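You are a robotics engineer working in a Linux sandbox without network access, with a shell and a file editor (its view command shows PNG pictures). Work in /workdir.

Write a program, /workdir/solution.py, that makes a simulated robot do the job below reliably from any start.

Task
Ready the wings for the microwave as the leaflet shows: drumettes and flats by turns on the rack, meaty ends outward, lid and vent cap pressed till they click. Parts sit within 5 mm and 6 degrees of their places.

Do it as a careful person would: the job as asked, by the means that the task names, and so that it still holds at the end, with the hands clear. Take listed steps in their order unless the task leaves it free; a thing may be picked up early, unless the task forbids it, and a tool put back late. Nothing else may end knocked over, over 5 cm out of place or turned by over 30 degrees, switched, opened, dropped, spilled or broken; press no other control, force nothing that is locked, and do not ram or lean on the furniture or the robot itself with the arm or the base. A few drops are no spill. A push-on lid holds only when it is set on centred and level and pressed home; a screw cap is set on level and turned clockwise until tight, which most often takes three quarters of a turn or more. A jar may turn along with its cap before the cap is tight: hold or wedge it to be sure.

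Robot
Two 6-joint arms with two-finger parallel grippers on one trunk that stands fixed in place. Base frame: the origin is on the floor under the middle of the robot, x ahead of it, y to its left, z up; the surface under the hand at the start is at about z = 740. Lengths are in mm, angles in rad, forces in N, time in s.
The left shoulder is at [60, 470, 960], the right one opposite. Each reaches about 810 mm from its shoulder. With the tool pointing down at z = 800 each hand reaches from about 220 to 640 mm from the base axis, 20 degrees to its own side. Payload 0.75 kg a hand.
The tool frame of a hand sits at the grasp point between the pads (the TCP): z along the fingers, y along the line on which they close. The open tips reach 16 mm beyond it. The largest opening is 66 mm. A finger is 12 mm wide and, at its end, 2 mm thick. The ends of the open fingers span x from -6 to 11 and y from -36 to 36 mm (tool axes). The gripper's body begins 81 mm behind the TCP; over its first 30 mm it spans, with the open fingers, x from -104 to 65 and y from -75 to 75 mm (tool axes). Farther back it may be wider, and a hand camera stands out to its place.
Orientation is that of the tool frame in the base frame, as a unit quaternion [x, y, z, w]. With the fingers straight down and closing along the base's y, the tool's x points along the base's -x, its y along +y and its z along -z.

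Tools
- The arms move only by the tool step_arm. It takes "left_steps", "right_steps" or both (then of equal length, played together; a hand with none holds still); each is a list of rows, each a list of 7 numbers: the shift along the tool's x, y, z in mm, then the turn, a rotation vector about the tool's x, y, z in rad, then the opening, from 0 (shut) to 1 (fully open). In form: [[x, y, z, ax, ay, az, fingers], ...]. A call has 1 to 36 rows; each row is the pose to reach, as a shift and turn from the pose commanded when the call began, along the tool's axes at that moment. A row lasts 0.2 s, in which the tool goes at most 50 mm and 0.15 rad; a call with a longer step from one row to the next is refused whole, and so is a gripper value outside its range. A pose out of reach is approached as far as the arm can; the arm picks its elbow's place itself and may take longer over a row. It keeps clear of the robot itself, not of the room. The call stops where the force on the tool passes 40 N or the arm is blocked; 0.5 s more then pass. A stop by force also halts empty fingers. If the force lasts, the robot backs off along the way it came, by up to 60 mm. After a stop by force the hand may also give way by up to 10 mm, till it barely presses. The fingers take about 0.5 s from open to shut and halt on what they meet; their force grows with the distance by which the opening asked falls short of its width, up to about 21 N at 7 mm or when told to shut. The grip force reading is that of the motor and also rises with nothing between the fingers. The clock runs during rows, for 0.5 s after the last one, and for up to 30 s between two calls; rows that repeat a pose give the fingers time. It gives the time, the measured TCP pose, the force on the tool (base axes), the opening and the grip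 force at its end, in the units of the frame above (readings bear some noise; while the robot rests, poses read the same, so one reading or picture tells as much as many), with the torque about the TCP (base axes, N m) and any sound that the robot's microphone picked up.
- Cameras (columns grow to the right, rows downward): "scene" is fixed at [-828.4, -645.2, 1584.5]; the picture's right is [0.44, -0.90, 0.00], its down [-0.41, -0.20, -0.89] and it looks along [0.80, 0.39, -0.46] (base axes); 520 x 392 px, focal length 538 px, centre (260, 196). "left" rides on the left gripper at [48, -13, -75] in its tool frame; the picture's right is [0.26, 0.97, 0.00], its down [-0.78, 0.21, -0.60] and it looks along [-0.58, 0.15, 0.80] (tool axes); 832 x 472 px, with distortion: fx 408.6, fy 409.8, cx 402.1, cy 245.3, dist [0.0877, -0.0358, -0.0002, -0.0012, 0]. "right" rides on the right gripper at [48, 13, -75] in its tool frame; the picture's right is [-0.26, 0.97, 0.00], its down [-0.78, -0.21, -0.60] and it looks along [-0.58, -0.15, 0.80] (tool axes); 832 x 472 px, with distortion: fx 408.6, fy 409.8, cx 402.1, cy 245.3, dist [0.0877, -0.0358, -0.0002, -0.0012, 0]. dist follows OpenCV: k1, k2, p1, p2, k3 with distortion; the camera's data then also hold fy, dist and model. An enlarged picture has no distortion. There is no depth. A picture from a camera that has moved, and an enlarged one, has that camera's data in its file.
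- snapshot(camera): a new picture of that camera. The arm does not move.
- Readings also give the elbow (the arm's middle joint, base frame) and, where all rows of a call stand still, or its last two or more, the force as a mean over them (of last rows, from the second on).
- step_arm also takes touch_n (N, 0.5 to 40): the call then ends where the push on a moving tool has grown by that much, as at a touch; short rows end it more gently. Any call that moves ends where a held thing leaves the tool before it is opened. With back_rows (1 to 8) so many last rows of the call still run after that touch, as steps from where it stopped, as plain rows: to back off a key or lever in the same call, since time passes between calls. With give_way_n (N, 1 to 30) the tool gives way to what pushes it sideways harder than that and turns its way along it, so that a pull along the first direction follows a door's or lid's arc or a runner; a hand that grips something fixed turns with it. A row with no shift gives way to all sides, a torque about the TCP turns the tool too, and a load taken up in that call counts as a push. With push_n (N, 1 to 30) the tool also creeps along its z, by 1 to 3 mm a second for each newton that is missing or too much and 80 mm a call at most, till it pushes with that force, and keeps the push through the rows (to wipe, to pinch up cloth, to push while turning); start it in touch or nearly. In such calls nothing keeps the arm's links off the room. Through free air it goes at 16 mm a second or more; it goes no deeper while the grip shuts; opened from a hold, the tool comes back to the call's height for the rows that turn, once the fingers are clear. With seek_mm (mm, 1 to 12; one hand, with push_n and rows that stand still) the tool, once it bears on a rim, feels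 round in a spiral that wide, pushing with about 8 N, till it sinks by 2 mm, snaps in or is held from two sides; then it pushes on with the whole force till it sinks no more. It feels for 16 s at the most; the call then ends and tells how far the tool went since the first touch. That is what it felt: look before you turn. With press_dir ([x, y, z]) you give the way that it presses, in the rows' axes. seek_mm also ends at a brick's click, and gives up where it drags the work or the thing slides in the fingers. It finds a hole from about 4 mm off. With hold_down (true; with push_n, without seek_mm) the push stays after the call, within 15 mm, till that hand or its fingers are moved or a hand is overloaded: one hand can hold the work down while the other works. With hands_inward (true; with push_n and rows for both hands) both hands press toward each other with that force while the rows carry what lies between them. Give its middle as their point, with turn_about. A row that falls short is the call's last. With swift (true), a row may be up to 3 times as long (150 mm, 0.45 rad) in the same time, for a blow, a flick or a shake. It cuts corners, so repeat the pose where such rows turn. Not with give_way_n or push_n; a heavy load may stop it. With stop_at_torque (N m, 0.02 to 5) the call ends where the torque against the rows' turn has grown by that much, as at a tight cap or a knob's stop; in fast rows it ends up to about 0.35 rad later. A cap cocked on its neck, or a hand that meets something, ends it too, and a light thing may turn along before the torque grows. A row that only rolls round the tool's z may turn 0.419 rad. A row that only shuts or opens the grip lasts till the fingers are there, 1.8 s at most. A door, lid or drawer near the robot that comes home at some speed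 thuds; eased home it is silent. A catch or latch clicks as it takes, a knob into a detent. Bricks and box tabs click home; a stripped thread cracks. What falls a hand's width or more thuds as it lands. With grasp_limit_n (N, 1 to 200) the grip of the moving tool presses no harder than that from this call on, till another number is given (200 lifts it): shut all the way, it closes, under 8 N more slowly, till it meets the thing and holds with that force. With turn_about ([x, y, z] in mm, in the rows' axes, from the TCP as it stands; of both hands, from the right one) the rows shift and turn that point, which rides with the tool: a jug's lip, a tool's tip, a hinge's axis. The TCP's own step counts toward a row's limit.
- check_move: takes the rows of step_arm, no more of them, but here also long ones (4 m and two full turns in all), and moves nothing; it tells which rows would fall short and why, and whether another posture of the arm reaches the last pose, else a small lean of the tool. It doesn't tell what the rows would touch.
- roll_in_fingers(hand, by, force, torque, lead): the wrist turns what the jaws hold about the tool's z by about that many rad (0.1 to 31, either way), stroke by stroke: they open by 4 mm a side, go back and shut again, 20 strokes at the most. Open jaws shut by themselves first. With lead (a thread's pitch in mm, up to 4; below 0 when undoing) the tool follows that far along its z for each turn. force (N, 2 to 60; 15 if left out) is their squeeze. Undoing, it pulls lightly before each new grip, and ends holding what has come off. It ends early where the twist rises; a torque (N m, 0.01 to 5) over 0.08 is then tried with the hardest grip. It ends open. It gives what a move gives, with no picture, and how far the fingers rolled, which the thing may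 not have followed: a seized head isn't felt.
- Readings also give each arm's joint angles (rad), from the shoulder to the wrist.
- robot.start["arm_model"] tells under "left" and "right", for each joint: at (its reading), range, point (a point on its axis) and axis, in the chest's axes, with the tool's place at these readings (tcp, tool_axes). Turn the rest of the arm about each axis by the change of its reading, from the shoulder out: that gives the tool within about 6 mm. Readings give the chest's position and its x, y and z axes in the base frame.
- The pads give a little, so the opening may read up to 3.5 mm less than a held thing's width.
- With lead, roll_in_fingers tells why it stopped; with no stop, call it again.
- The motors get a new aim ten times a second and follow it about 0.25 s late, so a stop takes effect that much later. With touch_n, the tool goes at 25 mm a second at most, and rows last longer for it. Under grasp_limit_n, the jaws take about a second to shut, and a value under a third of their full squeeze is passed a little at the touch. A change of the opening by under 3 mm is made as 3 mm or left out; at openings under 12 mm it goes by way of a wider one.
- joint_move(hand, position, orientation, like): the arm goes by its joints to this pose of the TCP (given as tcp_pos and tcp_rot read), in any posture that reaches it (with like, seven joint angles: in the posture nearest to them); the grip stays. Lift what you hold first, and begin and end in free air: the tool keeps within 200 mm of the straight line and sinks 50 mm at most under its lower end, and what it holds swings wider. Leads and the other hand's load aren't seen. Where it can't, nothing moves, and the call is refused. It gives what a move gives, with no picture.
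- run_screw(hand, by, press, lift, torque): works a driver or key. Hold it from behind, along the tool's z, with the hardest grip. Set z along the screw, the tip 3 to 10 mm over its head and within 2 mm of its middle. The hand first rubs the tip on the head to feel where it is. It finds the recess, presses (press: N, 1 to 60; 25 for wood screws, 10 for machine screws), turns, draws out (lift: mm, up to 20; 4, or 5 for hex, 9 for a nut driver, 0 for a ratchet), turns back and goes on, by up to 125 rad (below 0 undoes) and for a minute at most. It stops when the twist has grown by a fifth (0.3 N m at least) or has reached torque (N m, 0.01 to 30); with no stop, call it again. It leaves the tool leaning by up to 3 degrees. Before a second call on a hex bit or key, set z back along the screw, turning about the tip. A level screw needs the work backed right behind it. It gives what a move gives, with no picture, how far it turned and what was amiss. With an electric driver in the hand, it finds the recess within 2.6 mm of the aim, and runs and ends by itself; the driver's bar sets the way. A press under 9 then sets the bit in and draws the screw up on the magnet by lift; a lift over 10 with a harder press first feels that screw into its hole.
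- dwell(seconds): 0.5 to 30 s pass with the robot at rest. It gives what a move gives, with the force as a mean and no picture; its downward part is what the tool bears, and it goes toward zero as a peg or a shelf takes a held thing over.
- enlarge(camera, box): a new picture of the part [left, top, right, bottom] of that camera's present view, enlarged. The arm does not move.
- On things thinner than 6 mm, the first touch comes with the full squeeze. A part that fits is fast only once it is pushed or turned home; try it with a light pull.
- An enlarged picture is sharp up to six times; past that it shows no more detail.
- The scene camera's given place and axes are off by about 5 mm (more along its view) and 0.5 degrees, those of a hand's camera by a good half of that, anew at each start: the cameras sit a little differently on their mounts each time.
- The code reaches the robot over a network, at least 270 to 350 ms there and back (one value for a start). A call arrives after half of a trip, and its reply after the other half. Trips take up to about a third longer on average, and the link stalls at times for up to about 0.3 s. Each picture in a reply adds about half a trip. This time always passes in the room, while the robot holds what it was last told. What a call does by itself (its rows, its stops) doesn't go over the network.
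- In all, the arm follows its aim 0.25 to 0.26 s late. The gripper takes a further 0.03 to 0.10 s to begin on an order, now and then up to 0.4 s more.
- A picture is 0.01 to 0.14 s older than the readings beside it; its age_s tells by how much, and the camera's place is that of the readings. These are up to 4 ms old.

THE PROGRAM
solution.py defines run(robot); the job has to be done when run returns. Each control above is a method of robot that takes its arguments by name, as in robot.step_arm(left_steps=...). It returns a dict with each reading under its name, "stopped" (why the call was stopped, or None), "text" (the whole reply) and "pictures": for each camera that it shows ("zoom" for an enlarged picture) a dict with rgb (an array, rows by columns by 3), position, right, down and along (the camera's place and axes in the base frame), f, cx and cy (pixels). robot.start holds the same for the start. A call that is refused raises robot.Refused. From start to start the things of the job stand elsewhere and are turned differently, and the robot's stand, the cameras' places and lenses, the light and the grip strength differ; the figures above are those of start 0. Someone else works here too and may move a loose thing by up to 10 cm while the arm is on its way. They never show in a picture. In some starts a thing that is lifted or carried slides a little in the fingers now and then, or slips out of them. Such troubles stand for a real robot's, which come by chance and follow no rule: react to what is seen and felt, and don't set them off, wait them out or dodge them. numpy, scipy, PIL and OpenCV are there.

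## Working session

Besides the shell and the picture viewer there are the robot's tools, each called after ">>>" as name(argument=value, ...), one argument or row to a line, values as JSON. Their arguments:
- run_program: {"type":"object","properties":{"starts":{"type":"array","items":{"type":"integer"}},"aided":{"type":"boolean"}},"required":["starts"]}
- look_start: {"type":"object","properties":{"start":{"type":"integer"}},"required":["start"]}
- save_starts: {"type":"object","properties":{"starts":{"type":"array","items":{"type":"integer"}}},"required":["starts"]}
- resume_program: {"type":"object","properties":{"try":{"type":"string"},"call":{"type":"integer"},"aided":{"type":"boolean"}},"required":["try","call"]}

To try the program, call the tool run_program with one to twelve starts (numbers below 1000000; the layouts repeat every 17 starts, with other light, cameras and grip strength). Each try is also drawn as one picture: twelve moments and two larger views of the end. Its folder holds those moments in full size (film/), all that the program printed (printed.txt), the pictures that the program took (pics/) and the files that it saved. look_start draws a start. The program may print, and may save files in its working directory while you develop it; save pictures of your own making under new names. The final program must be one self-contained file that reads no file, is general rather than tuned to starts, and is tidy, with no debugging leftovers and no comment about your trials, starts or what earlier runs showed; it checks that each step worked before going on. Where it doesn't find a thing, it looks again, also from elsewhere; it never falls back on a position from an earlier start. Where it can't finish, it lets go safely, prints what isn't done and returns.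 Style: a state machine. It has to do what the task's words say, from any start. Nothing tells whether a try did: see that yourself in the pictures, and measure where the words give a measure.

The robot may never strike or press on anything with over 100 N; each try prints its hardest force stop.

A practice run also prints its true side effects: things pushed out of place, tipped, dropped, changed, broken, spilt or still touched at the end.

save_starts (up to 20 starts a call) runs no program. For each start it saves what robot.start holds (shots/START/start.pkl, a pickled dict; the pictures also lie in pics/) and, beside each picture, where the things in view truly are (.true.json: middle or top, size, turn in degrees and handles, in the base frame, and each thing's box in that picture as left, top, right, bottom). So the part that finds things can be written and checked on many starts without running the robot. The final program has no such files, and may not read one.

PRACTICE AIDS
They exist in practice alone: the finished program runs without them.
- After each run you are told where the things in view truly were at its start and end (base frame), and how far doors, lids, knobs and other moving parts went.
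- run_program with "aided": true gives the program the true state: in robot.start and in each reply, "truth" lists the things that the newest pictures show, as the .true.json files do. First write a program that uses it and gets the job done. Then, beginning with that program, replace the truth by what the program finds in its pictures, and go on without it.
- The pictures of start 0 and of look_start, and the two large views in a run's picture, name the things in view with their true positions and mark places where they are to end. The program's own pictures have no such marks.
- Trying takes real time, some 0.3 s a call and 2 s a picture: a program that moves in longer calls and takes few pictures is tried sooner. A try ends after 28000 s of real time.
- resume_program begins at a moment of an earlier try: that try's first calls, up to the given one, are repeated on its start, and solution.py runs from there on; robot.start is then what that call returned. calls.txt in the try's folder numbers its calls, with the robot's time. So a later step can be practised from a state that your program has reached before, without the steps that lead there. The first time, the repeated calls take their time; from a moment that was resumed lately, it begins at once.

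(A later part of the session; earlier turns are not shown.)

View /tmp/a.png

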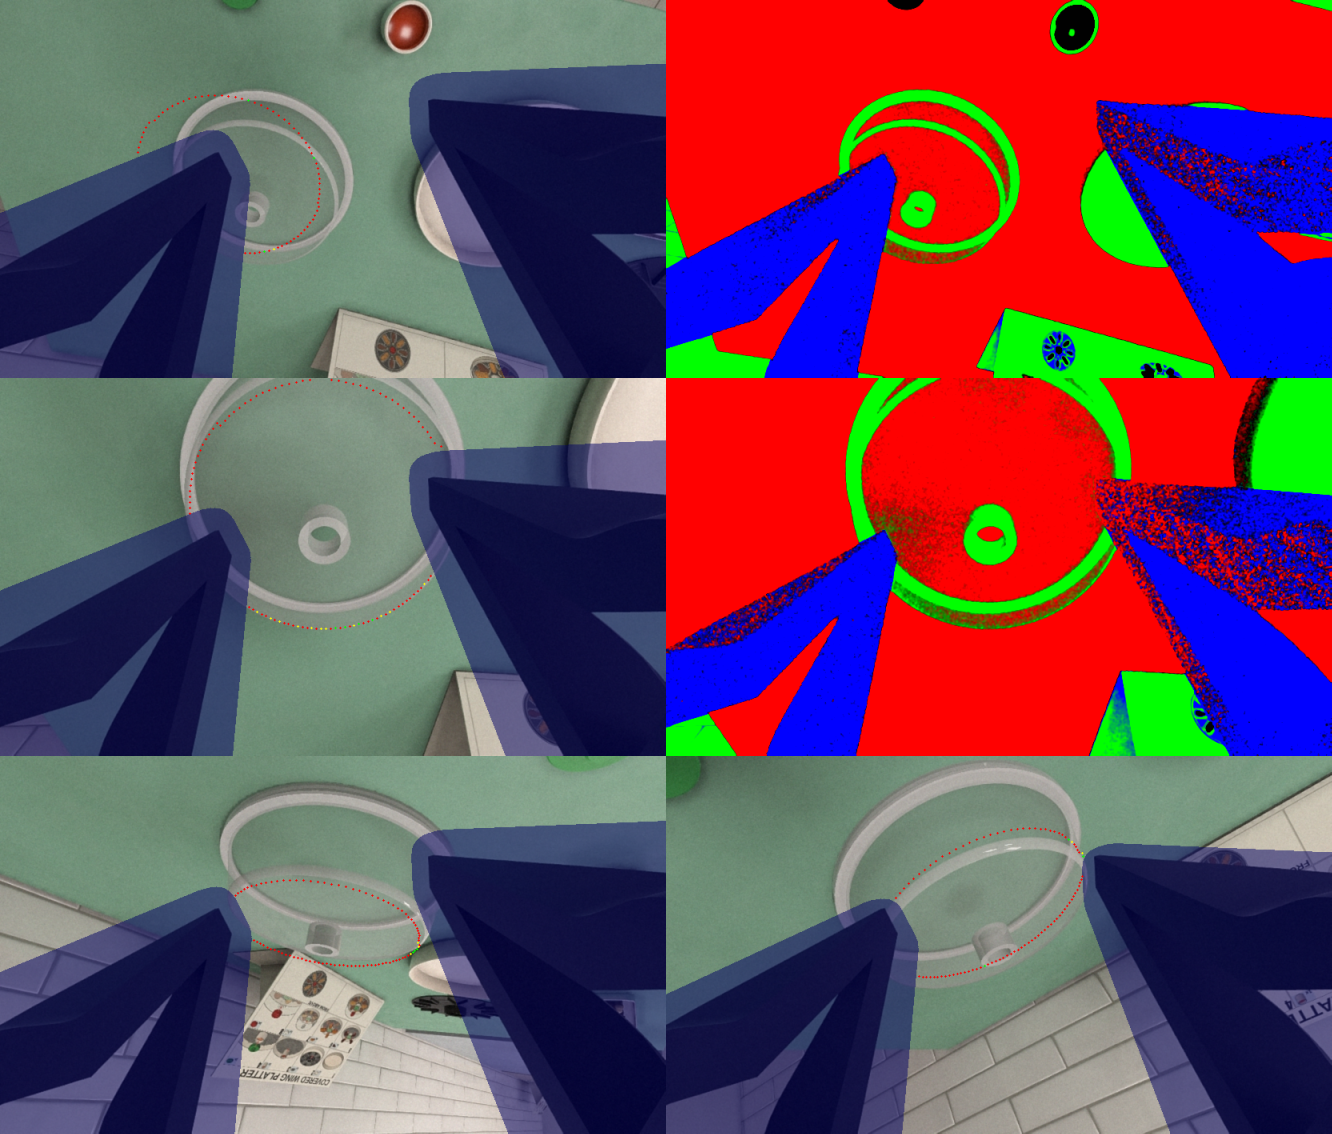

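```bash
cd /workdir; wc -l src/*.py; cat src/a_geometry.py src/b_camera.py src/c_shapes.py src/d_parts.py
```

```text
  166 src/a_geometry.py
   83 src/b_camera.py
   99 src/c_shapes.py
  162 src/d_parts.py
  107 src/e_wings.py
   80 src/f_calibration.py
  166 src/g_arm.py
  199 src/h_bench.py
  254 src/i_hands.py
  270 src/j_job.py
 1586 total
"""Assemble the microwave wing platter as its leaflet shows.

Order: dish, rack, sauce pot, lid, drumettes, flats, cover, vent cap.
Lengths are in mm and angles in rad. A pose is a 4 x 4 matrix in the base frame.
"""
import itertools
import re
from collections import Counter, namedtuple
from contextlib import suppress
from dataclasses import dataclass

import cv2
import numpy as np
from scipy.ndimage import distance_transform_edt, map_coordinates
from scipy.optimize import least_squares
from scipy.spatial.transform import Rotation

norm, inv = np.linalg.norm, np.linalg.inv
DEG = np.pi / 180
TABLE = 740.0
FULL_OPENING = 66.0


class Setback(Exception):
    """A step did not work this time."""


def options(*ranges):
    """Every combination of the ranges' values, one array for each range."""
    return np.array(list(itertools.product(*ranges)), float).T


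# ---------------------------------------------------------------- poses

def turn(axis, angle):
    """Rotation matrices about the x, y or z axis (0, 1, 2)."""
    i, j = (axis + 1) % 3, (axis + 2) % 3
    m = np.zeros(np.shape(angle) + (3, 3))
    m[..., axis, axis] = 1
    m[..., i, i] = m[..., j, j] = np.cos(angle)
    m[..., j, i] = np.sin(angle)
    m[..., i, j] = -np.sin(angle)
    return m


def frame(rot, pos):
    pose = np.zeros(np.broadcast_shapes(np.shape(rot)[:-2], np.shape(pos)[:-1]) + (4, 4))
    pose[..., :3, :3], pose[..., :3, 3], pose[..., 3, 3] = rot, pos, 1
    return pose


def level(x, y, z, yaw=0.0):
    return frame(turn(2, yaw), [x, y, z])


def raised(pose, height):
    return level(0, 0, height) @ pose


def nudged(pose, step):
    """The pose shifted by step[:3] and turned about its own origin by step[3:] (base axes)."""
    return frame(Rotation.from_rotvec(step[3:]).as_matrix() @ pose[:3, :3], pose[:3, 3] + step[:3])


def gap(a, b):
    """The step that nudges pose a to pose b."""
    twist = Rotation.from_matrix(b[..., :3, :3] @ np.swapaxes(a[..., :3, :3], -1, -2)).as_rotvec()
    return np.concatenate([b[..., :3, 3] - a[..., :3, 3], twist], axis=-1)


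def alike(a, b, distance, angle):
    step = gap(a, b)
    return norm(step[:3]) < distance and norm(step[3:]) < angle


def carry(pose, points):
    return np.asarray(points, float) @ pose[:3, :3].T + pose[:3, 3]


def yaw_of(pose):
    return np.arctan2(pose[..., 1, 0], pose[..., 0, 0])


def tilt_of(pose):
    return np.arccos(min(1.0, pose[2, 2]))


def heading_of(tool):
    """The direction that a hand's camera faces."""
    return np.arctan2(-tool[..., 0, 1], tool[..., 1, 1])


def apart(a, b):
    """The level distance between two poses."""
    return norm(a[..., :2, 3] - b[..., :2, 3], axis=-1)


def wrap(angle, period=2 * np.pi):
    return (angle + period / 2) % period - period / 2


def heading_vector(angle):
    return np.stack([np.cos(angle), np.sin(angle), np.zeros_like(angle)], axis=-1)


def circle(radius, z, count=48):
    return radius * heading_vector(np.arange(count) * 2 * np.pi / count) + [0, 0, z]


def hand_rotation(heading, tilt=0.0, roll=0.0):
    """Fingers down with the camera facing the heading, then swung toward it by tilt and to its left by roll."""
    return turn(2, heading) @ turn(1, -tilt) @ turn(0, roll) @ np.diag([-1.0, 1.0, -1.0])


class Linkage:
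    """Kinematics of an arm. Joints: waist, shoulder, elbow, forearm roll, wrist pitch, wrist roll."""
    LOW = np.array([-2.0, -0.9, 0.22, -1.6, 0.25, -3.0])
    HIGH = np.array([2.0, 1.405, 2.5, 1.6, 2.15, 3.0])
    EASE = np.array([0.2, 0.14, 0.4, 0.3, 0.2, 0.3])
    FLANGE = turn(1, np.pi / 2)

    def __init__(self, start, side):
        model = start["arm_model"][side]
        shoulder, elbow, wrist = np.array(model["point"])[[1, 3, 5]]
        self.shoulder = np.array(start["chest position"]) + shoulder @ np.array(start["chest axes"])
        self.upper, self.fore, self.hand = norm(elbow - shoulder), norm(wrist - elbow), norm(model["tcp"] - wrist)

    def forward(self, joints):
        q = np.moveaxis(joints, -1, 0)
        upper = turn(2, q[0]) @ turn(1, q[1] - np.pi / 2)
        fore = upper @ turn(1, q[2])
        rot = fore @ turn(0, q[3]) @ turn(1, q[4]) @ turn(0, q[5]) @ self.FLANGE
        wrist = self.shoulder + self.upper * upper[..., 0] + self.fore * fore[..., 0]
        return frame(rot, wrist + self.hand * rot[..., 2])

    def wrist(self, pose):
        return pose[..., :3, 3] - self.hand * pose[..., :3, 2] - self.shoulder

    def inverse(self, pose):
        """Joint angles for tool poses; out of reach, the elbow comes out straight."""
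        x, y, z = np.moveaxis(self.wrist(pose), -1, 0)
        bend = (x * x + y * y + z * z - self.upper ** 2 - self.fore ** 2) / (2 * self.upper * self.fore)
        elbow = np.arccos(np.clip(bend, -1, 1))
        waist = np.arctan2(y, x)
        shoulder = np.arctan2(np.hypot(x, y), z) - np.arctan2(self.fore * np.sin(elbow),
                                                              self.upper + self.fore * np.cos(elbow))
        fore = turn(2, waist) @ turn(1, shoulder + elbow - np.pi / 2)
        m = np.swapaxes(fore, -1, -2) @ pose[..., :3, :3] @ self.FLANGE.T
        return np.stack([waist, shoulder, elbow, np.arctan2(m[..., 1, 0], -m[..., 2, 0]),
                         np.arccos(np.clip(m[..., 0, 0], -1, 1)), np.arctan2(m[..., 0, 1], m[..., 0, 2])], axis=-1)

    def way(self, first, last, shares):
        """Postures between two others, along which the wrist's reach and the tool's height change evenly."""
        shares = np.r_[0, 1, shares]
        joints = first + np.outer(shares, last - first)
        poses = self.forward(joints)
        now = np.column_stack([norm(self.wrist(poses)[:, :2], axis=1), poses[:, 2, 3]])
        out, up = (now[0] + np.outer(shares, now[1] - now[0]) - now).T
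        poses[:, :3, 3] += out[:, None] * heading_vector(joints[:, 0]) + np.outer(up, [0, 0, 1])
        return self.inverse(poses[2:])

    def strain(self, joints):
        """A cost that rises as a joint nears the end of its range, and is infinite beyond it."""
        room = np.minimum(joints - self.LOW, self.HIGH - joints) / self.EASE
        cost = 2 * (np.maximum(0, 1 - room) ** 2).sum(axis=-1) + 0.02 * joints[..., 5] ** 2
        return np.where(room.min(axis=-1) > 0, cost, np.inf)


# ---------------------------------------------------------------- pictures

def camera_pose(picture):
    u, _, vt = np.linalg.svd(np.array([picture["right"], picture["down"], picture["along"]], float).T)
    return frame(u @ vt, picture["position"])


def colour_classes(grey, red, warm, green):
    """Maps from -1 to 1 that tell how well each pixel has a named colour."""
    def within(cue, low, high, soft=2):
        return np.clip(np.minimum(cue - low, high - cue) / soft, -1, 1)

    mint = np.minimum(within(green, 6, 22), within(red, -32, -7))
    light = np.median(grey[mint > 0]) if (mint > 0).mean() > 0.03 else 128
    neutral = np.minimum(within(green, -9, 6), within(red, -7, 16))
    meat = within(warm, 27, 200, 4)
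    return {"mint": mint,
            "barbecue": np.minimum(meat, within(red, 0.71 * warm, 0.93 * warm)),
            "honey": np.minimum(meat, within(red, 0.42 * warm, 0.71 * warm)),
            "black": np.minimum(neutral, within(grey, 0, 0.85 * light, 5)),
            "white": np.minimum(neutral, within(grey, 0.85 * light, 999, 5)),
            "lime": np.minimum(within(green, 24, 200, 4), within(red, -200, -20, 4)),
            "scarlet": np.minimum(within(red, 45, 200, 6), within(warm - red, -15, 7, 3)),
            "sauce": np.minimum(within(red, 35, 200, 6), within(warm - red, 5, 40, 3))}


class View:
    """A hand camera's picture, with the camera's pose and a mask of what is hidden."""

    def __init__(self, picture, pose):
        self.pose, self.eye = pose, pose[:3, 3]
        self.focal = np.array([picture["f"], picture.get("fy", picture["f"])])
        self.centre = np.array([picture["cx"], picture["cy"]]) - 0.5
        self.distortion = np.array(picture.get("dist", np.zeros(5)), float)
        self.rgb = picture["rgb"]
        self.hidden = np.zeros(self.rgb.shape[:2], np.uint8)
        r, g, b = np.moveaxis(cv2.GaussianBlur(self.rgb.astype(np.float32), (0, 0), 0.8) + 12, -1, 0)
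        total = r + g + b
        self.cues = {"grey": np.sqrt(total) * 6, "red": 200 * (r - g) / total, "warm": 200 * (r - b) / total,
                     "green": 200 * (g - (r + b) / 2) / total}
        self.cues.update(colour_classes(**self.cues), light=total / 6, redness=r - g, warmth=r - b,
                         greenness=g - (r + b) / 2)

    def project(self, points):
        x, y, z = np.moveaxis((np.asarray(points, float) - self.eye) @ self.pose[:3, :3], -1, 0)
        x, y = x / np.maximum(z, 1.0), y / np.maximum(z, 1.0)
        k1, k2, p1, p2, k3 = self.distortion
        r2 = np.minimum(x * x + y * y, 2.2)
        k = 1 + r2 * (k1 + r2 * (k2 + r2 * k3))
        near = r2 < 2.2
        return np.stack([x * k + near * (2 * p1 * x * y + p2 * (r2 + 2 * x * x)),
                         y * k + near * (p1 * (r2 + 2 * y * y) + 2 * p2 * x * y)], -1) * self.focal + self.centre

    def outline(self, points, margin=0):
        """Mask of the convex body that these points span."""
        mask = np.zeros_like(self.hidden)
        ahead = (points - self.eye) @ self.pose[:3, 2] > 5
        if ahead.sum() > 2:
            hull = cv2.convexHull(np.clip(self.project(points[ahead]), -8000, 8000).round().astype(np.int32))
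            cv2.fillConvexPoly(mask, hull, 1)
            if margin:
                cv2.polylines(mask, [hull], True, 1, 2 * margin)
        return mask

    def hide(self, points, margin=3):
        self.hidden |= self.outline(points, margin)

    def patches(self, colours, margin):
        """Mask of what has one of these colours."""
        mask = (np.max([self.cues[colour] for colour in colours], axis=0) > 0).astype(np.uint8)
        return cv2.dilate(cv2.morphologyEx(mask, cv2.MORPH_OPEN, np.ones((3, 3))), np.ones((2 * margin + 1,) * 2))

    def shows(self, pixels, hidden=None):
        hidden = self.hidden if hidden is None else hidden
        limit = np.array(hidden.shape[::-1]) - 3
        inside = ((pixels > 2) & (pixels < limit)).all(axis=-1)
        index = np.clip(pixels, 0, limit).round().astype(int)
        return inside & (hidden[index[..., 1], index[..., 0]] == 0)

    def sample(self, cue, pixels):
        return map_coordinates(self.cues[cue], [pixels[..., 1], pixels[..., 0]], order=1, mode="nearest")


# ---------------------------------------------------------------- fitting edges to a picture

# An edge is a set of points with their tangents, the way across it, and how colour cues change that way
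# (1: rises, -1: falls, 0: either).
Edge = namedtuple("Edge", "points along across cues")
Fit = namedtuple("Fit", "pose covariance share count")


# Stretches of a ring, by how much its outside faces the eye there.
WHOLE, NEAR, FAR = (-1, 1), (0.08, 1), (-1, 0)


def ring_edge(eye, radius, z, stretch=WHOLE, **cues):
    """A stretch of a level circle."""
    out = circle(1, 0, int(np.clip(400 * radius / norm(eye), 72, 300)))
    points = radius * out + [0, 0, z]
    facing = (out * (eye - points)).sum(axis=1) / norm(eye - points, axis=1)
    keep = (facing > stretch[0]) & (facing < stretch[1])
    return Edge(points[keep], np.cross([0, 0, 1], out[keep]), out[keep], cues)


def wall_edge(eye, radius, bottom, top, **cues):
    """The two outlines of an upright cylinder."""
    spread = np.arccos(min(1.0, radius / max(1.0, norm(eye[:2]))))
    heights = np.linspace(bottom, top, 12)[1:-1] if spread > 0.5 else np.zeros(0)
    out = heading_vector(np.arctan2(eye[1], eye[0]) + np.repeat([-spread, spread], len(heights)))
    up = np.tile([0.0, 0, 1], (len(out), 1))
    return Edge(radius * out + up * np.tile(heights, 2)[:, None], up, out, cues)


def body_edge(eye, mesh):
    """The outline of a wing, given as a stack of cross-sections."""
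    middle = mesh.mean(axis=(0, 1))
    distance = norm(middle - eye)
    ahead = (middle - eye) / distance
    plane = np.linalg.svd(ahead[None])[2][1:]
    depth = (mesh - eye) @ ahead
    flat = (mesh - eye) @ plane.T * (4 * distance / np.maximum(depth, 20))[..., None] + 300
    mask = np.zeros((600, 600), np.uint8)
    for pair in zip(flat, flat[1:]):
        cv2.fillConvexPoly(mask, cv2.convexHull(np.vstack(pair).round().astype(np.int32)), 1)
    line = cv2.findContours(mask, cv2.RETR_EXTERNAL, cv2.CHAIN_APPROX_NONE)[0][0][:, 0].astype(float)
    tangent = (np.roll(line, -7, axis=0) - np.roll(line, 7, axis=0))[::9]
    tangent /= norm(tangent, axis=1, keepdims=True) + 1e-9
    nearest = np.argmin(norm(line[::9, None] - flat.reshape(-1, 2), axis=-1), axis=1)
    points = eye + (ahead + (line[::9] - 300) @ plane / (4 * distance)) * depth.ravel()[nearest, None]
    return Edge(points, tangent @ plane, (tangent[:, ::-1] * [-1, 1]) @ plane, {"warmth": -0.6, "light": 0})


def trace(view, pose, edges, reach, hidden):
    """Search across each edge for where the picture shows it: points, normals, found pixels, and which were found."""
    steps = np.arange(-reach - 1, reach + 1.01, 0.5)
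    results = []
    for edge in edges:
        points = carry(pose, edge.points)
        pixels = view.project(points)
        keep = view.shows(pixels, hidden)
        points, pixels = points[keep], pixels[keep]
        along = view.project(points + 0.2 * edge.along[keep] @ pose[:3, :3].T) - pixels
        along /= norm(along, axis=1, keepdims=True) + 1e-9
        normal = along[:, ::-1] * [1, -1]
        across = view.project(points + 0.2 * edge.across[keep] @ pose[:3, :3].T) - pixels
        normal *= np.where((across * normal).sum(axis=1) < 0, -1, 1)[:, None]
        line = pixels[:, None] + steps[:, None] * normal[:, None]
        slope = 0
        for cue, sign in edge.cues.items():
            profile = sum(view.sample(cue, line + k * along[:, None]) for k in (-1.5, 0, 1.5)) / 3
            change = profile[:, 2:] - profile[:, :-2]
            slope += sign * change if sign else abs(change)
        best = 1 + np.argmax(slope[:, 1:-1] / (1 + (steps[2:-2] / reach) ** 2), axis=1)
        before, peak, after = (slope[np.arange(len(best)), best + k] for k in (-1, 0, 1))
        between = np.clip(0.25 * (before - after) / np.minimum(before - 2 * peak + after, -1e-6), -0.5, 0.5)
        found = pixels + (steps[best + 1] + between)[:, None] * normal
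        good = (peak > 1.2) & (peak >= 0.97 * np.maximum(before, after)) & view.shows(found, hidden)
        results.append((edge.points[keep], normal, found, good))
    return [np.concatenate(column) for column in zip(*results)]


def fit_edges(view, edges_from, pose, guess, spread, reaches, hidden, grain):
    """Refine a pose till the part's edges lie on the picture's. spread: how far it may lie from the guess."""
    prior = np.diag(1 / np.asarray(spread, float) ** 2)
    for reach in reaches:
        local, normal, found, good = trace(view, pose, edges_from(carry(inv(pose), view.eye)), reach, hidden)
        for _ in range(4):
            points = carry(pose, local)
            pixels = view.project(points)
            miss = ((found - pixels) * normal).sum(axis=1)
            slope = np.stack([((view.project(points + 0.1 * e) - pixels) * normal).sum(axis=1) * 10
                              for e in np.eye(3)], axis=1)
            jacobian = np.hstack([slope, np.cross(points - pose[:3, 3], slope)])
            scale = max(0.6 * grain, reach / 4)
            weight = good / (scale ** 2 + miss ** 2) / (1 + good.sum() / 60)
            information = jacobian.T @ (weight[:, None] * jacobian)
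            pose = nudged(pose, np.linalg.solve(information + prior,
                                                jacobian.T @ (weight * miss) - prior @ gap(guess, pose)))
    count = int((good & (abs(miss) < 1.2 * grain)).sum())
    return Fit(pose, inv(information + prior), count / max(1, len(good)), count)


# ---------------------------------------------------------------- the parts

def rack_ribs(offset=0.0):
    """Points along the rack's slats and rails, shifted across them by offset half widths, and that direction."""
    bay, slat, side = options(range(8), range(7), (-12, 0, 12))
    out = heading_vector(bay * np.pi / 4)
    slats = out * (52 + 9 * slat + 1.5 * offset)[:, None] + np.cross([0, 0, 1], out) * side[:, None] + [0, 0, 3.2]
    bay, radius, side = options(range(8), range(63, 100, 7), (-21.65, 21.65))
    sideways = heading_vector((bay + 2) * np.pi / 4)
    rails = heading_vector(bay * np.pi / 4) * radius[:, None] + sideways * (side + 0.9 * offset)[:, None] + [0, 0, 11]
    return np.vstack([slats, rails]), np.vstack([out, sideways])


def rack_pattern(view, pose, hidden):
    pixels = [view.project(carry(pose, rack_ribs(offset)[0])) for offset in (0, -3, 3)]
    rib, before, after = (view.sample("grey", p) for p in pixels)
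    return (np.clip(rib - np.maximum(before, after), -2, 4) * view.shows(pixels[0], hidden)).sum()


def cap_pattern(view, pose, hidden):
    pixels = view.project(carry(pose, circle(12.3, 17, 8)))
    return (np.maximum(0, 50 - view.sample("red", pixels)) * view.shows(pixels, hidden)).sum()


def dish_edges(eye):
    return [ring_edge(eye, 123, 30, (-1, -0.12), green=1), ring_edge(eye, 120, 30, (-0.12, 1), grey=1)]


def rack_outline(eye):
    return [ring_edge(eye, 112, 3, FAR, grey=1), ring_edge(eye, 112, 0, NEAR, grey=1)]


def rack_edges(eye):
    ribs = [(*rack_ribs(side), -side) for side in (-1, 1)]
    return rack_outline(eye) + [Edge(points, np.cross([0, 0, 1], out), out, {"grey": sign})
                                for points, out, sign in ribs]


def pot_edges(eye):
    return [ring_edge(eye, 23, 48, light=-1), ring_edge(eye, 19.7, 48, light=1)]


def lid_edges(eye):
    return [ring_edge(eye, 26.3, 8.8, FAR, greenness=-1), ring_edge(eye, 26.5, 0, NEAR, green=-1, greenness=-0.3)]


def cap_outline(eye):
    return [ring_edge(eye, 22.7, 15, FAR, redness=-1), ring_edge(eye, 22.8, 0, NEAR, redness=-1)]


def cap_edges(eye):
    out = np.tile(circle(1, 0, 6), (8, 1))
    holes = np.repeat(circle(12.1, 17, 8), 6, axis=0) + 2.4 * out
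    return cap_outline(eye) + [Edge(holes, np.cross([0, 0, 1], out), out, {"redness": 1})]


def cover_edges(eye):
    rims = [ring_edge(eye, radius, z, stretch, greenness=1, light=-1)
            for radius, z, stretch in ((129.5, 0, NEAR), (129.3, 11.2, FAR), (107, 66, FAR))]
    return rims + [ring_edge(eye, 18.9, 94.4, FAR, light=-1), ring_edge(eye, 18.9, 69, NEAR, light=-1),
                   wall_edge(eye, 18.9, 69, 94, light=-1), ring_edge(eye, 11.9, 94.4, NEAR, light=1)]


@dataclass(eq=False)
class Part:
    """A kind of thing: how it looks, how it is held and where it belongs. Its origin is the middle of its foot."""
    name: str
    radius: float
    height: float
    edges: object  # gives the edges that show from an eye
    stencil: tuple = ()  # rings in which it shows a colour: (colour, weight, inner radius, outer radius, height)
    seated_stencil: tuple = ()  # the same on the platter, where that differs
    outline: object = None  # the edges that do not depend on how it is turned, where these are not all
    pattern: object = None  # tells how well its eightfold pattern lies on a picture
    roughness: float = 0.25
    handle: float = 0.0  # where along its x it is held
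    width: float = 0.0  # across the handle
    squeeze: float = 200.0  # the most that the fingers may press on it, in N
    tips: float = 0.0  # height of the fingertips that hold it
    lean: float = 0.0  # the most that the hand may tilt on it
    seat: float = TABLE  # height of its foot in the finished platter
    entry: float = 0.0  # how far above the seat it enters what takes it
    solid: tuple = ()  # the rings (radius, height) that bound what is opaque of it, where that is not all

    def hull(self, pose):
        rings = self.solid or ((self.radius, 0), (self.radius, self.height))
        return carry(pose, np.vstack([circle(*ring) for ring in rings]))


DISH = Part("dish", 123, 30, dish_edges,
            (("mint", -1, 0, 112, 30), ("white", 1, 100, 118, 30), ("mint", 2, 130, 146, 30)),
            handle=98, tips=21, lean=25 * DEG)
RACK = Part("rack", 112, 24, rack_edges, (("black", 1, 0, 104, 3), ("black", -1, 118, 130, 3)),
            (("mint", -1, 0, 112, 25), ("black", 1, 30, 104, 3), ("white", 1, 116, 122, 25), ("mint", 2, 130, 146, 25)),
            rack_outline, rack_pattern, width=54, tips=8, lean=43 * DEG, seat=TABLE + 5, entry=25)
POT = Part("pot", 23, 48, pot_edges, (("sauce", 2, 0, 12, 38), ("white", 1, 20, 24, 48), ("sauce", -1, 27, 40, 38)),
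           width=46, tips=28, lean=30 * DEG, seat=TABLE + 9, entry=20)
LID = Part("lid", 26.5, 23, lid_edges, (("lime", 1, 0, 24, 10), ("lime", -1, 32, 42, 10)),
           width=18, tips=11.5, lean=25 * DEG, seat=TABLE + 50, entry=7, solid=((26.5, 0), (26.5, 9), (9, 23)))
COVER = Part("cover", 130, 94, cover_edges,
             (("mint", -2, 120, 127, 5), ("mint", 1, 134, 146, 5), ("mint", 1, 30, 105, 5), ("mint", -1, 11, 18, 94)),
             (("mint", -1, 0, 127, 5), ("mint", 1, 134, 146, 5), ("white", 1, 12, 18, 94)),
             width=38, tips=74, lean=35 * DEG, seat=TABLE + 22, entry=8, solid=((19, 69), (19, 94)))
CAP = Part("cap", 23, 17, cap_edges, (("scarlet", 1, 0, 21, 16), ("scarlet", -1, 32, 42, 16)), (),
           cap_outline, cap_pattern, width=46, tips=3, lean=25 * DEG, seat=TABLE + 105, entry=11)


def plan_grid(centre, half, step):
    xs, ys = (c + np.arange(-half, half + 1, step) for c in centre[:2])
    return np.stack([*np.meshgrid(xs, ys, indexing="ij"), np.zeros((len(xs), len(ys)))], axis=-1)


def plan_view(view, cue, grid, z):
    """A cue as seen from straight above at height z; zero where the picture does not show it."""
    pixels = view.project(grid + [0, 0, z])
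    return view.sample(cue, pixels) * view.shows(pixels)


def spot(view, stencil, centre, span, foot):
    """The best few poses within span of the centre at which the picture's colours match a stencil."""
    outer = max(ring[3] for ring in stencil)
    step = 4.0 if outer > 80 else 2.5
    grid = plan_grid(centre, span + outer, step)
    radii = norm(plan_grid((0, 0), step * (outer // step), step), axis=-1)
    score = 0
    for colour, weight, low, high, z in stencil:
        kernel = ((radii >= low) & (radii <= high)).astype(np.float32)
        score += weight * cv2.filter2D(plan_view(view, colour, grid, foot + z), -1, kernel / kernel.sum(),
                                       borderType=cv2.BORDER_CONSTANT)
    score /= sum(abs(ring[1]) for ring in stencil)
    score[norm(grid[..., :2] - centre[:2], axis=-1) > span] = -1
    for _ in range(3):
        best = np.unravel_index(np.argmax(score), score.shape)
        if score[best] < 0.25:
            return
        yield level(*grid[best][:2], foot)
        score[norm(grid - grid[best], axis=-1) < 0.6 * outer] = -1


def set_down(view, part, pose, foot):
    """The level pose at a known height that lies on the same line of sight as a fitted one."""
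    ray = view.eye - pose[:3, 3] - [0, 0, part.height / 2]
    return level(*pose[:3, 3] + ray * (foot - pose[2, 3]) / ray[2], yaw_of(pose))


def fit_part(view, part, guess, spread, hidden=None):
    """Fit a part from a guess that is some millimetres off."""
    pixels_per_mm = view.focal[0] / norm(guess[:3, 3] - view.eye)
    grain = max(1.0, part.roughness * pixels_per_mm / 1.2)
    wide = np.clip(2.0 * max(spread[:3]) * pixels_per_mm, 5, 22)
    pose = fit_edges(view, part.outline or part.edges, guess, guess, spread, (wide, wide / 2, 3 * grain),
                     hidden, grain).pose
    starts = [(pose, guess)]
    if part.pattern:
        turns = [level(0, 0, 0, yaw) for yaw in np.arange(-22.5, 22.5, 0.75) * DEG]
        scores = np.array([part.pattern(view, pose @ trial, hidden) for trial in turns])
        best = turns[np.argmax(sum(np.roll(scores, k) * (5 - abs(k)) for k in range(-4, 5)))]
        starts += [(pose @ best, guess @ best), (guess, guess)]
    return max((fit_edges(view, part.edges, *start, spread, grain * np.array([2.5, 2, 2]), hidden, grain)
                for start in starts), key=lambda fit: fit.share)
```

```bash
cd /workdir; cat src/e_wings.py src/f_calibration.py src/g_arm.py
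```

```text
# ---------------------------------------------------------------- the wings' shapes

def wing_mesh(table):
    """Each line is a cross-section: its x, the height of its middle, and its radius at every 30 degrees."""
    rows = np.array(table.split(), float).reshape(-1, 14)
    spokes = np.roll(circle(1, 0, 12), 1, axis=1)
    return np.insert(rows[:, :2], 1, 0, axis=1)[:, None] + 1.025 * rows[:, 2:, None] * spokes


# The meaty end of a wing lies at -x; its origin is on the surface under its middle.
DRUMETTE_MESH = wing_mesh("""
    -35.9 14.0  3.2  1.6  1.0  1.0  1.0  1.8  3.5  5.5  7.0  7.9  7.4  5.5
    -34.9 14.2  6.5  4.9  4.2  4.0  4.4  5.7  7.4  9.1 10.1 11.5 11.2  9.3
    -32.5 14.7  9.3  8.6  8.5  7.9  8.2  9.4 11.4 13.4 13.0 13.9 13.8 11.5
    -29.0 15.4 14.5 14.5 13.4 12.3 12.5 12.3 13.8 15.5 15.7 15.3 15.4 14.8
    -24.0 16.3 16.5 15.8 15.3 15.0 15.4 14.3 14.7 16.7 16.7 16.3 18.5 18.7
    -18.0 16.7 16.8 16.7 16.7 17.2 17.3 16.3 16.1 17.2 16.9 16.7 19.5 19.8
    -12.0 15.8 16.6 16.8 17.1 18.0 18.4 17.1 16.7 17.4 16.7 15.8 17.2 17.4
     -6.0 14.9 14.7 15.8 15.5 16.2 16.6 15.4 15.4 16.4 15.9 14.9 16.2 16.1
      0.0 14.0 12.6 12.9 13.4 14.0 14.2 13.0 12.2 13.3 13.2 14.0 15.1 14.0
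      6.0 12.8  9.9  9.8 10.1 10.7 11.3 10.8 10.6 10.8 10.7 11.2 11.7 11.0
     12.0 11.6  8.5  8.5  7.6  7.4  8.2  8.8  8.9  8.6  8.6  9.3 10.0  9.5
     18.0 10.4  6.5  6.6  6.4  6.6  6.8  7.0  8.1  8.1  8.0  8.9  9.4  8.1
     24.0 10.0  7.0  7.6  8.5  8.8  7.7  6.9  7.1  7.9  8.6  9.1  8.7  8.0
     29.0 10.0  9.8 10.8 13.3 13.1 11.7  9.9  9.4 10.2 10.3 10.0 10.4  9.6
     32.5 10.0  8.9  9.9 11.9 12.6 11.7  9.7  9.0  9.7 10.4 10.0 10.4  9.2
     35.1 10.0  6.3  6.6  7.6  8.7  8.6  8.0  7.1  7.8  8.9 10.0  9.5  7.7
     36.1 10.0  4.2  3.8  4.1  4.3  4.6  5.0  4.7  4.8  6.0  7.0  6.7  5.4""")
FLAT_MESH = wing_mesh("""
    -36.8  9.0  1.3  1.0  1.0  1.6  2.9  4.8  6.9  6.7  5.9  5.2  3.9  2.4
    -35.5  9.2  4.4  4.0  3.9  4.2  5.2  7.0  8.4  8.1  8.0  7.8  6.9  5.7
    -32.8  9.9  8.4  7.8  7.5  7.4  7.4  7.9  9.2  9.3  9.2  9.5  9.5  9.1
    -29.0 10.9 10.5 10.7 10.6 10.3  9.8  9.5 11.2 11.9 11.2 10.9 11.2 10.8
    -24.0 12.1 12.9 14.1 13.1 12.7 12.0 11.3 12.7 14.0 13.4 12.1 11.9 11.4
    -18.0 13.2 15.2 15.7 15.5 15.0 14.4 13.4 14.5 15.5 14.8 13.2 13.5 14.0
    -12.0 13.8 16.5 16.8 16.4 15.7 15.1 14.6 15.6 15.6 14.5 13.8 15.0 15.7
     -6.0 14.4 16.2 16.9 16.6 16.0 15.6 15.5 16.3 15.7 14.6 14.4 15.1 15.7
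      0.0 15.0 15.9 16.6 17.0 16.2 15.4 16.5 16.6 14.8 14.4 15.0 15.9 16.3
      6.0 14.7 15.5 15.9 16.7 15.8 14.9 16.2 15.5 14.2 14.0 14.7 16.8 17.0
     12.0 14.4 15.0 13.8 13.7 14.1 13.9 13.5 14.8 14.9 14.4 14.4 16.5 15.8
     18.0 14.1 15.7 13.6 12.4 12.0 11.7 12.2 14.7 15.2 14.6 14.1 15.3 15.8
     24.0 13.3 13.5 12.5 11.7 11.2 11.1 11.8 14.0 14.7 14.4 13.3 13.7 13.9
     29.0 12.4 11.3 10.6 10.7 10.2  9.8 10.6 12.2 13.7 13.7 12.4 12.3 12.3
     32.2 11.7  9.2  8.3  8.0  7.5  6.8  7.8 10.0 12.2 12.3 11.7 11.3 10.4
     34.3 11.2  6.4  5.0  4.1  3.6  3.6  4.4  6.3  9.1 10.6 10.8 10.1  8.5
     35.0 11.0  4.1  2.3  1.2  1.0  1.0  1.8  3.4  5.7  7.8  8.9  8.4  6.4""")

WING = dict(roughness=0.8, squeeze=5, tips=11, seat=TABLE + 9, entry=9)
DRUMETTE = Part("drumette", 37, 34, lambda eye: [body_edge(eye, DRUMETTE_MESH)], handle=-16, width=33, **WING)
FLAT = Part("flat", 37, 31, lambda eye: [body_edge(eye, FLAT_MESH)], handle=-4, width=32, **WING)
MESHES = {DRUMETTE: DRUMETTE_MESH, FLAT: FLAT_MESH}
GLAZES = {DRUMETTE: "barbecue", FLAT: "honey"}
BACK = options(range(-26, 11, 4), (-4, 0, 4), [20]).T  # points on the meat of either kind
PAN_FLOOR = TABLE + 4

# The wings' places in the frame of the rack.
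BAYS = [level(0, 0, 0, k * np.pi / 4) @ level(71, 0, WING["seat"] - RACK.seat, np.pi) for k in range(8)]

# sure: how much better the wing fits the picture than it would the other way round.
Wing = namedtuple("Wing", "kind pose sure")


def glaze_at(view, kind, pose):
    """How much of the back of a wing at this pose is seen to have the kind's glaze."""
    pixels = view.project(carry(pose, BACK))
    return ((view.sample(GLAZES[kind], pixels) > 0) & view.shows(pixels)).mean()


def seen_empty(view, bay):
    """Whether a bay is in plain view with no wing in it."""
    shown = view.shows(view.project(carry(bay, BACK))).mean()
    return shown > 0.65 and sum(glaze_at(view, kind, bay) for kind in MESHES) < 0.15


def wing_guesses(view, kind, centre, span, foot):
    """For each patch of the kind's glaze within span of the centre, the two ways in which a wing may lie there."""
    grid = plan_grid(centre, span + 50, 2.0)
    mask = (plan_view(view, GLAZES[kind], grid, foot + 17) > 0).astype(np.uint8)
    mask = cv2.morphologyEx(mask, cv2.MORPH_OPEN, np.ones((3, 3)))
    count, labels = cv2.connectedComponents(cv2.morphologyEx(mask, cv2.MORPH_CLOSE, np.ones((3, 3))))
    for label in range(1, count):
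        points = grid[labels == label][:, :2]
        middle = points.mean(axis=0)
        if 120 < len(points) < 1000 and norm(middle - centre[:2]) < span + 12:
            axis = np.linalg.eigh(np.cov(points.T))[1][:, 1]
            yield [level(*middle, foot, np.arctan2(way[1], way[0])) @ level(-0.6 * kind.handle, 0, 0)
                   for way in (axis, -axis)]


def fit_wing(view, kind, guesses, hidden):
    worse, better = sorted((fit_part(view, kind, guess, [6, 6, 1.5, 0.03, 0.03, 0.25], hidden) for guess in guesses),
                           key=lambda fit: fit.share)
    if better.share > 0.45 and better.count > 25:
        return Wing(kind, set_down(view, kind, better.pose, guesses[0][2, 3]), better.share - worse.share)
    return None


def consensus(sightings):
    """One wing for each cluster of sightings: the mean of those that agree with the surest."""
    wings = []
    for wing in sorted(sightings, key=lambda wing: -wing.sure):
        if all(apart(wing.pose, other.pose) > 22 for other in wings):
            steps = [gap(wing.pose, other.pose) for other in sightings if alike(wing.pose, other.pose, 10, 0.3)]
            wings.append(wing._replace(pose=nudged(wing.pose, np.mean(steps, axis=0))))
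    return wings


# ---------------------------------------------------------------- calibration

FINGER = np.array([[-3, 0, 16], [8, 0, 16], [8, 3, 16], [-3, 3, 16], [-30, 0, -56], [-5, 0, -56],
                   [26, 19, -41], [-20, 19, -41], [21, 23, -56]])
KNUCKLE = np.array([[17 + 16 * np.cos(a), y, -57 + 16 * np.sin(a)]
                    for a in np.arange(8) * np.pi / 4 for y in (12, 40)])
PALM = options((-104, -50, 10, 65), (-75, -25, 25, 75), [-81]).T
PAD = np.array([2.0, 0, 7])
TIPS = np.array([2.5, 0, 16])


def finger_bodies(opening):
    """Corners of the convex pieces of the two fingers, in the tool's frame."""
    return [(body + [0, opening / 2, 0]) * [1, side, 1] for body in (FINGER, KNUCKLE) for side in (1, -1)]


class Calibration:
    """Learns how an arm's readings differ from the truth, from pictures of parts that stand level and still.

    The errors: six joint offsets, the camera's seat (shift, turn) and the shoulder's seat (height, two tilts).
    """
    SPREAD = np.r_[np.array([1, 2, 2, 4, 2, 4]) * DEG, [3] * 3, [0.35 * DEG] * 3, 3, [0.6 * DEG] * 2]
    NOISE = np.array([0.4, 0.4, 0.4, 0.1 * DEG, 0.1 * DEG])

    def __init__(self, linkage, mount):
        self.linkage, self.mount = linkage, mount
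        self.error = np.zeros(len(self.SPREAD))
        self.doubt = np.diag(self.SPREAD ** 2)
        self.swing = 0.0  # about the waist; it shows only against the other arm
        self.sightings = []

    def base(self, error):
        seat = level(*self.linkage.shoulder)
        return nudged(seat, np.array([0, 0, *error[12:15], self.swing])) @ inv(seat)

    def tool(self, joints):
        """The tool's true pose at these joint readings."""
        return self.base(self.error) @ self.linkage.forward(joints + self.error[:6])

    def joints(self, tool):
        """The joint readings at which the tool truly has this pose."""
        return self.linkage.inverse(inv(self.base(self.error)) @ tool) - self.error[:6]

    def camera(self, joints, error):
        return self.base(error) @ self.linkage.forward(joints + error[:6]) @ nudged(self.mount, error[6:12])

    def view(self, picture, opening):
        joints = self.linkage.inverse(camera_pose(picture) @ inv(self.mount))
        view = View(picture, self.camera(joints, self.error))
        view.joints, view.tool = joints, self.tool(joints)
        margin = int(6 + 7 * np.sqrt(np.diag(self.doubt)[6:9].max()))
        for body in finger_bodies(opening):
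            view.hide(carry(view.tool, body), margin)
        return view

    def learn(self, view, fit, stay, foot):
        """Add a sighting and solve anew. Sightings with the same stay show one part at one place."""
        weight = np.linalg.cholesky(inv(fit.covariance[:5, :5] + np.diag(self.NOISE ** 2))).T
        self.sightings.append((view.joints, inv(view.pose) @ fit.pose, weight, foot, stay))
        joints, seen, weights, feet = (np.array(column) for column in list(zip(*self.sightings))[:4])
        stays = sorted({s[4] for s in self.sightings})
        member = np.array([[s[4] == stay for stay in stays] for s in self.sightings], float)
        n = len(self.error)

        def misses(x):
            poses = self.camera(joints, x[:n]) @ seen
            miss = np.column_stack([poses[:, :2, 3] - member @ x[n:].reshape(-1, 2), poses[:, 2, 3] - feet,
                                    -poses[:, 1, 2], poses[:, 0, 2]])
            miss = np.einsum("nij,nj->ni", weights, miss)
            size = (miss ** 2).sum(axis=1, keepdims=True) / 12 + 1e-9
            return np.concatenate([(miss * np.sqrt(np.log1p(size) / size)).ravel(), x[:n] / self.SPREAD])

        places = member.T @ (self.camera(joints, self.error) @ seen)[:, :2, 3] / member.sum(axis=0)[:, None]
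        solved = least_squares(misses, np.concatenate([self.error, places.ravel()]), x_scale="jac", ftol=1e-5)
        self.error = solved.x[:n]
        self.doubt = inv(solved.jac.T @ solved.jac)[:n, :n]
        self.misfit = np.sqrt((solved.fun[:-n].reshape(-1, 5) ** 2).mean(axis=1))
        return self.camera(view.joints, self.error) @ seen[-1]


# ---------------------------------------------------------------- moving an arm

CLEAR = TABLE + 160  # the height at which an empty hand travels


class Arm:
    """One arm with its camera. Poses given to it and by it are true ones, as far as its calibration knows."""
    STIFFNESS = np.array([43, 265, 227, 10.4, 37.1, 10.4]) * 1000  # N mm / rad

    def __init__(self, robot, side):
        self.robot, self.side, self.clicks = robot, side, 0
        self.linkage = Linkage(robot.start, side)
        self.take_in(robot.start)
        self.calibration = Calibration(self.linkage, inv(self.reading) @ camera_pose(robot.start["pictures"][side]))
        self.command, self.opening, self.trim = self.reading, FULL_OPENING, np.zeros((2, 6))

    def call(self, control, **arguments):
        try:
            reply = getattr(self.robot, control)(**arguments)
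        except self.robot.Refused as refusal:
            raise Setback(f"{control} was refused: {refusal}") from None
        self.clicks += bool(re.search("heard.*(snap|click)", reply["text"]))
        return reply

    def take_in(self, reply):
        self.reply = reply
        rot = Rotation.from_quat(reply[self.side + "_tcp_rot"]).as_matrix()
        self.reading = frame(rot, reply[self.side + "_tcp_pos"])
        self.joints = self.linkage.inverse(self.reading)
        self.width = min(FULL_OPENING, reply[self.side + "_gripper_width"])

    @property
    def tool(self):
        return self.calibration.tool(self.joints)

    def look(self):
        return self.calibration.view(self.call("snapshot", camera=self.side)["pictures"][self.side], self.width)

    def send(self, commands, **settings):
        """Run commanded poses as the rows of one call."""
        steps = inv(self.command) @ np.array(commands)
        rows = np.column_stack([steps[:, :3, 3], Rotation.from_matrix(steps[:, :3, :3]).as_rotvec(),
                                np.full(len(steps), self.opening / FULL_OPENING)])
        self.take_in(self.call("step_arm", **{self.side + "_steps": rows.round(6).tolist()}, **settings))
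        if self.reply["stopped"] or "out of reach" in self.reply["text"]:
            self.command = self.reading
            raise Setback(f"the {self.side} arm stopped: {self.reply['stopped'] or 'out of reach'}")
        self.command = commands[-1]

    def band(self, joints):
        """The least and the most by which a command can lead each resting joint, for its friction and load."""
        lengths = self.linkage.upper, self.linkage.fore, self.linkage.hand
        upper, fore, hand = np.sin(np.cumsum(joints[[1, 2, 4]])) * lengths / 1000
        low = [-5.5, 7.5 - 82 * (upper + fore), -6 - 33 * fore, -2.5, -2.5 - 35 * hand, -5]
        high = [5.5, -20 * (upper + fore), 5 - 28 * fore, 2.5, 2.5 - 35 * hand, 5]
        return np.sort(np.array([low, high]) / 1000 + self.trim, axis=0)

    def at_ease(self):
        """The joint commands that keep the arm where it is, pressing on nothing."""
        return self.joints + self.band(self.joints).mean(axis=0)

    def get_in_step(self):
        """In free air, give the arm an absolute command, so that later rows start from a known one."""
        command = self.linkage.forward(self.at_ease())
        self.take_in(self.call("joint_move", hand=self.side, position=command[:3, 3].tolist(),
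                               orientation=Rotation.from_matrix(command[:3, :3]).as_quat().tolist(),
                               like=self.reply[self.side + "_joint angles"]))
        self.command = command

    def response(self, command, joints):
        """Where friction and gravity leave the joints under a command."""
        least, most = self.linkage.inverse(command) - self.band(joints)[::-1]
        return np.clip(joints, least, most)

    def move(self, goal, speed=30.0):
        """Go to a pose, easing in and out, each joint led past its friction; speed is in mm a row."""
        at, last = self.joints, self.calibration.joints(goal)
        probe = self.linkage.forward(self.linkage.way(at, last, np.linspace(0, 1, 13)))
        strides = gap(probe[:-1], probe[1:])
        rows = 12 * 1.5 * max(norm(strides[:, :3], axis=1).max() / speed, norm(strides[:, 3:], axis=1).max() / 0.11)
        t = np.linspace(0, 1, int(rows) + 3)[1:]
        self.trim[:] = 0
        lead, aims = self.linkage.inverse(self.command) - at, []
        for joints in self.linkage.way(at, last, t * t * (3 - 2 * t)):
            lead = np.clip(lead + 4 * (joints - at), *self.band(joints))
            aims.append(joints + lead)
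            at = joints
        for some in np.array_split(aims, 1 + len(aims) // 36):
            self.send(self.linkage.forward(some))

    def shift(self, goal, point=(0, 0, 0), stride=4.0):
        """Bring a point of the tool to a place by rows without a turn, which the arm follows most finely."""
        command, joints, commands = self.command.copy(), self.joints, []
        start = carry(self.tool, point)
        for place in np.linspace(start, goal, min(31, int(norm(goal - start) / stride) + 3))[1:]:
            for _ in range(12):
                command[:3, 3] += place - carry(self.calibration.tool(self.response(command, joints)), point)
            joints = self.response(command, joints)
            commands.append(command.copy())
        self.send(commands + [command] * 5)
        upper_edge = self.linkage.inverse(command) > self.at_ease()
        self.trim = np.clip(self.trim + 0.7 * (joints - self.joints) * [~upper_edge, upper_edge], -0.007, 0.007)

    def settle(self, goal, point=(0, 0, 0)):
        """Shift till the point is where it should be."""
        for _ in range(4):
            if norm((carry(self.tool, point) - goal) * [1, 1, 0.6]) < 0.8:
                return
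            self.shift(goal, point)

    def press(self, forces):
        """Push straight down, harder and harder, till a click is heard; then ease off."""
        levers = (self.linkage.forward(self.joints + 1e-3 * np.eye(6))[:, 2, 3] - self.reading[2, 3]) / 1e-3
        rest, clicks, play = self.at_ease(), self.clicks, np.ptp(self.band(self.joints), axis=0) / 2

        def ramp(aim):
            self.send(self.linkage.forward(np.linspace(self.linkage.inverse(self.command), aim, 6)[[1, 2, 3, 4, 5, 5]]))

        for force in forces:
            give = -force * levers / self.STIFFNESS
            ramp(rest + give + np.clip(give, -play, play))
            if self.clicks > clicks:
                break
        ramp(self.at_ease())

    def grip(self, opening, force=200):
        """Open or shut the fingers, and wait till they have come to rest."""
        self.opening = opening
        for _ in range(4):
            before = self.width
            self.send([self.command] * 3, grasp_limit_n=force)
            if min(abs(self.width - opening) / 6, abs(self.width - before)) < 0.5:
                return

    def bearing(self, point):
        return np.arctan2(*(np.asarray(point)[:2] - self.linkage.shoulder[:2])[::-1])

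    def strain(self, poses):
        return self.linkage.strain(self.calibration.joints(poses))

    def aloft(self, pose, height):
        """The pose raised to a height if it is lower, and drawn in toward the shoulder till it is in reach."""
        pose = raised(pose, max(0, height - pose[2, 3]))
        while self.calibration.joints(pose)[2] < self.linkage.LOW[2]:
            pose = level(*-4 * heading_vector(self.bearing(pose[:3, 3]))) @ pose
        return pose

    def travel(self, goal, height=CLEAR, speed=42.0):
        """Rise to a height if need be, cross over, and come down to the goal."""
        if self.tool[2, 3] < height - 5:
            self.move(self.aloft(self.tool, height))
        if self.opening and self.tool[2, 3] > CLEAR - 20:
            self.get_in_step()
        self.move(self.aloft(goal, height), speed)
        if goal[2, 3] < height:
            self.move(goal, speed / 2)

    def vantages(self, target, distance, heading, tilt, roll=0.0):
        """Tool poses from which the camera has the target above the fingertips, and the strain of each."""
        rot = hand_rotation(self.bearing(target) + heading, tilt, roll)
        sight = carry(self.calibration.mount, np.multiply.outer(distance, [0, -0.2, 0.98]))
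        poses = frame(rot, target - np.einsum("...ij,...j->...i", rot, sight))
        x, z = poses[:, 0, 3], poses[:, 2, 3]
        return poses, np.where((z > CLEAR - 10) & (x > 200) & (x < 660), self.strain(poses), np.inf)
```

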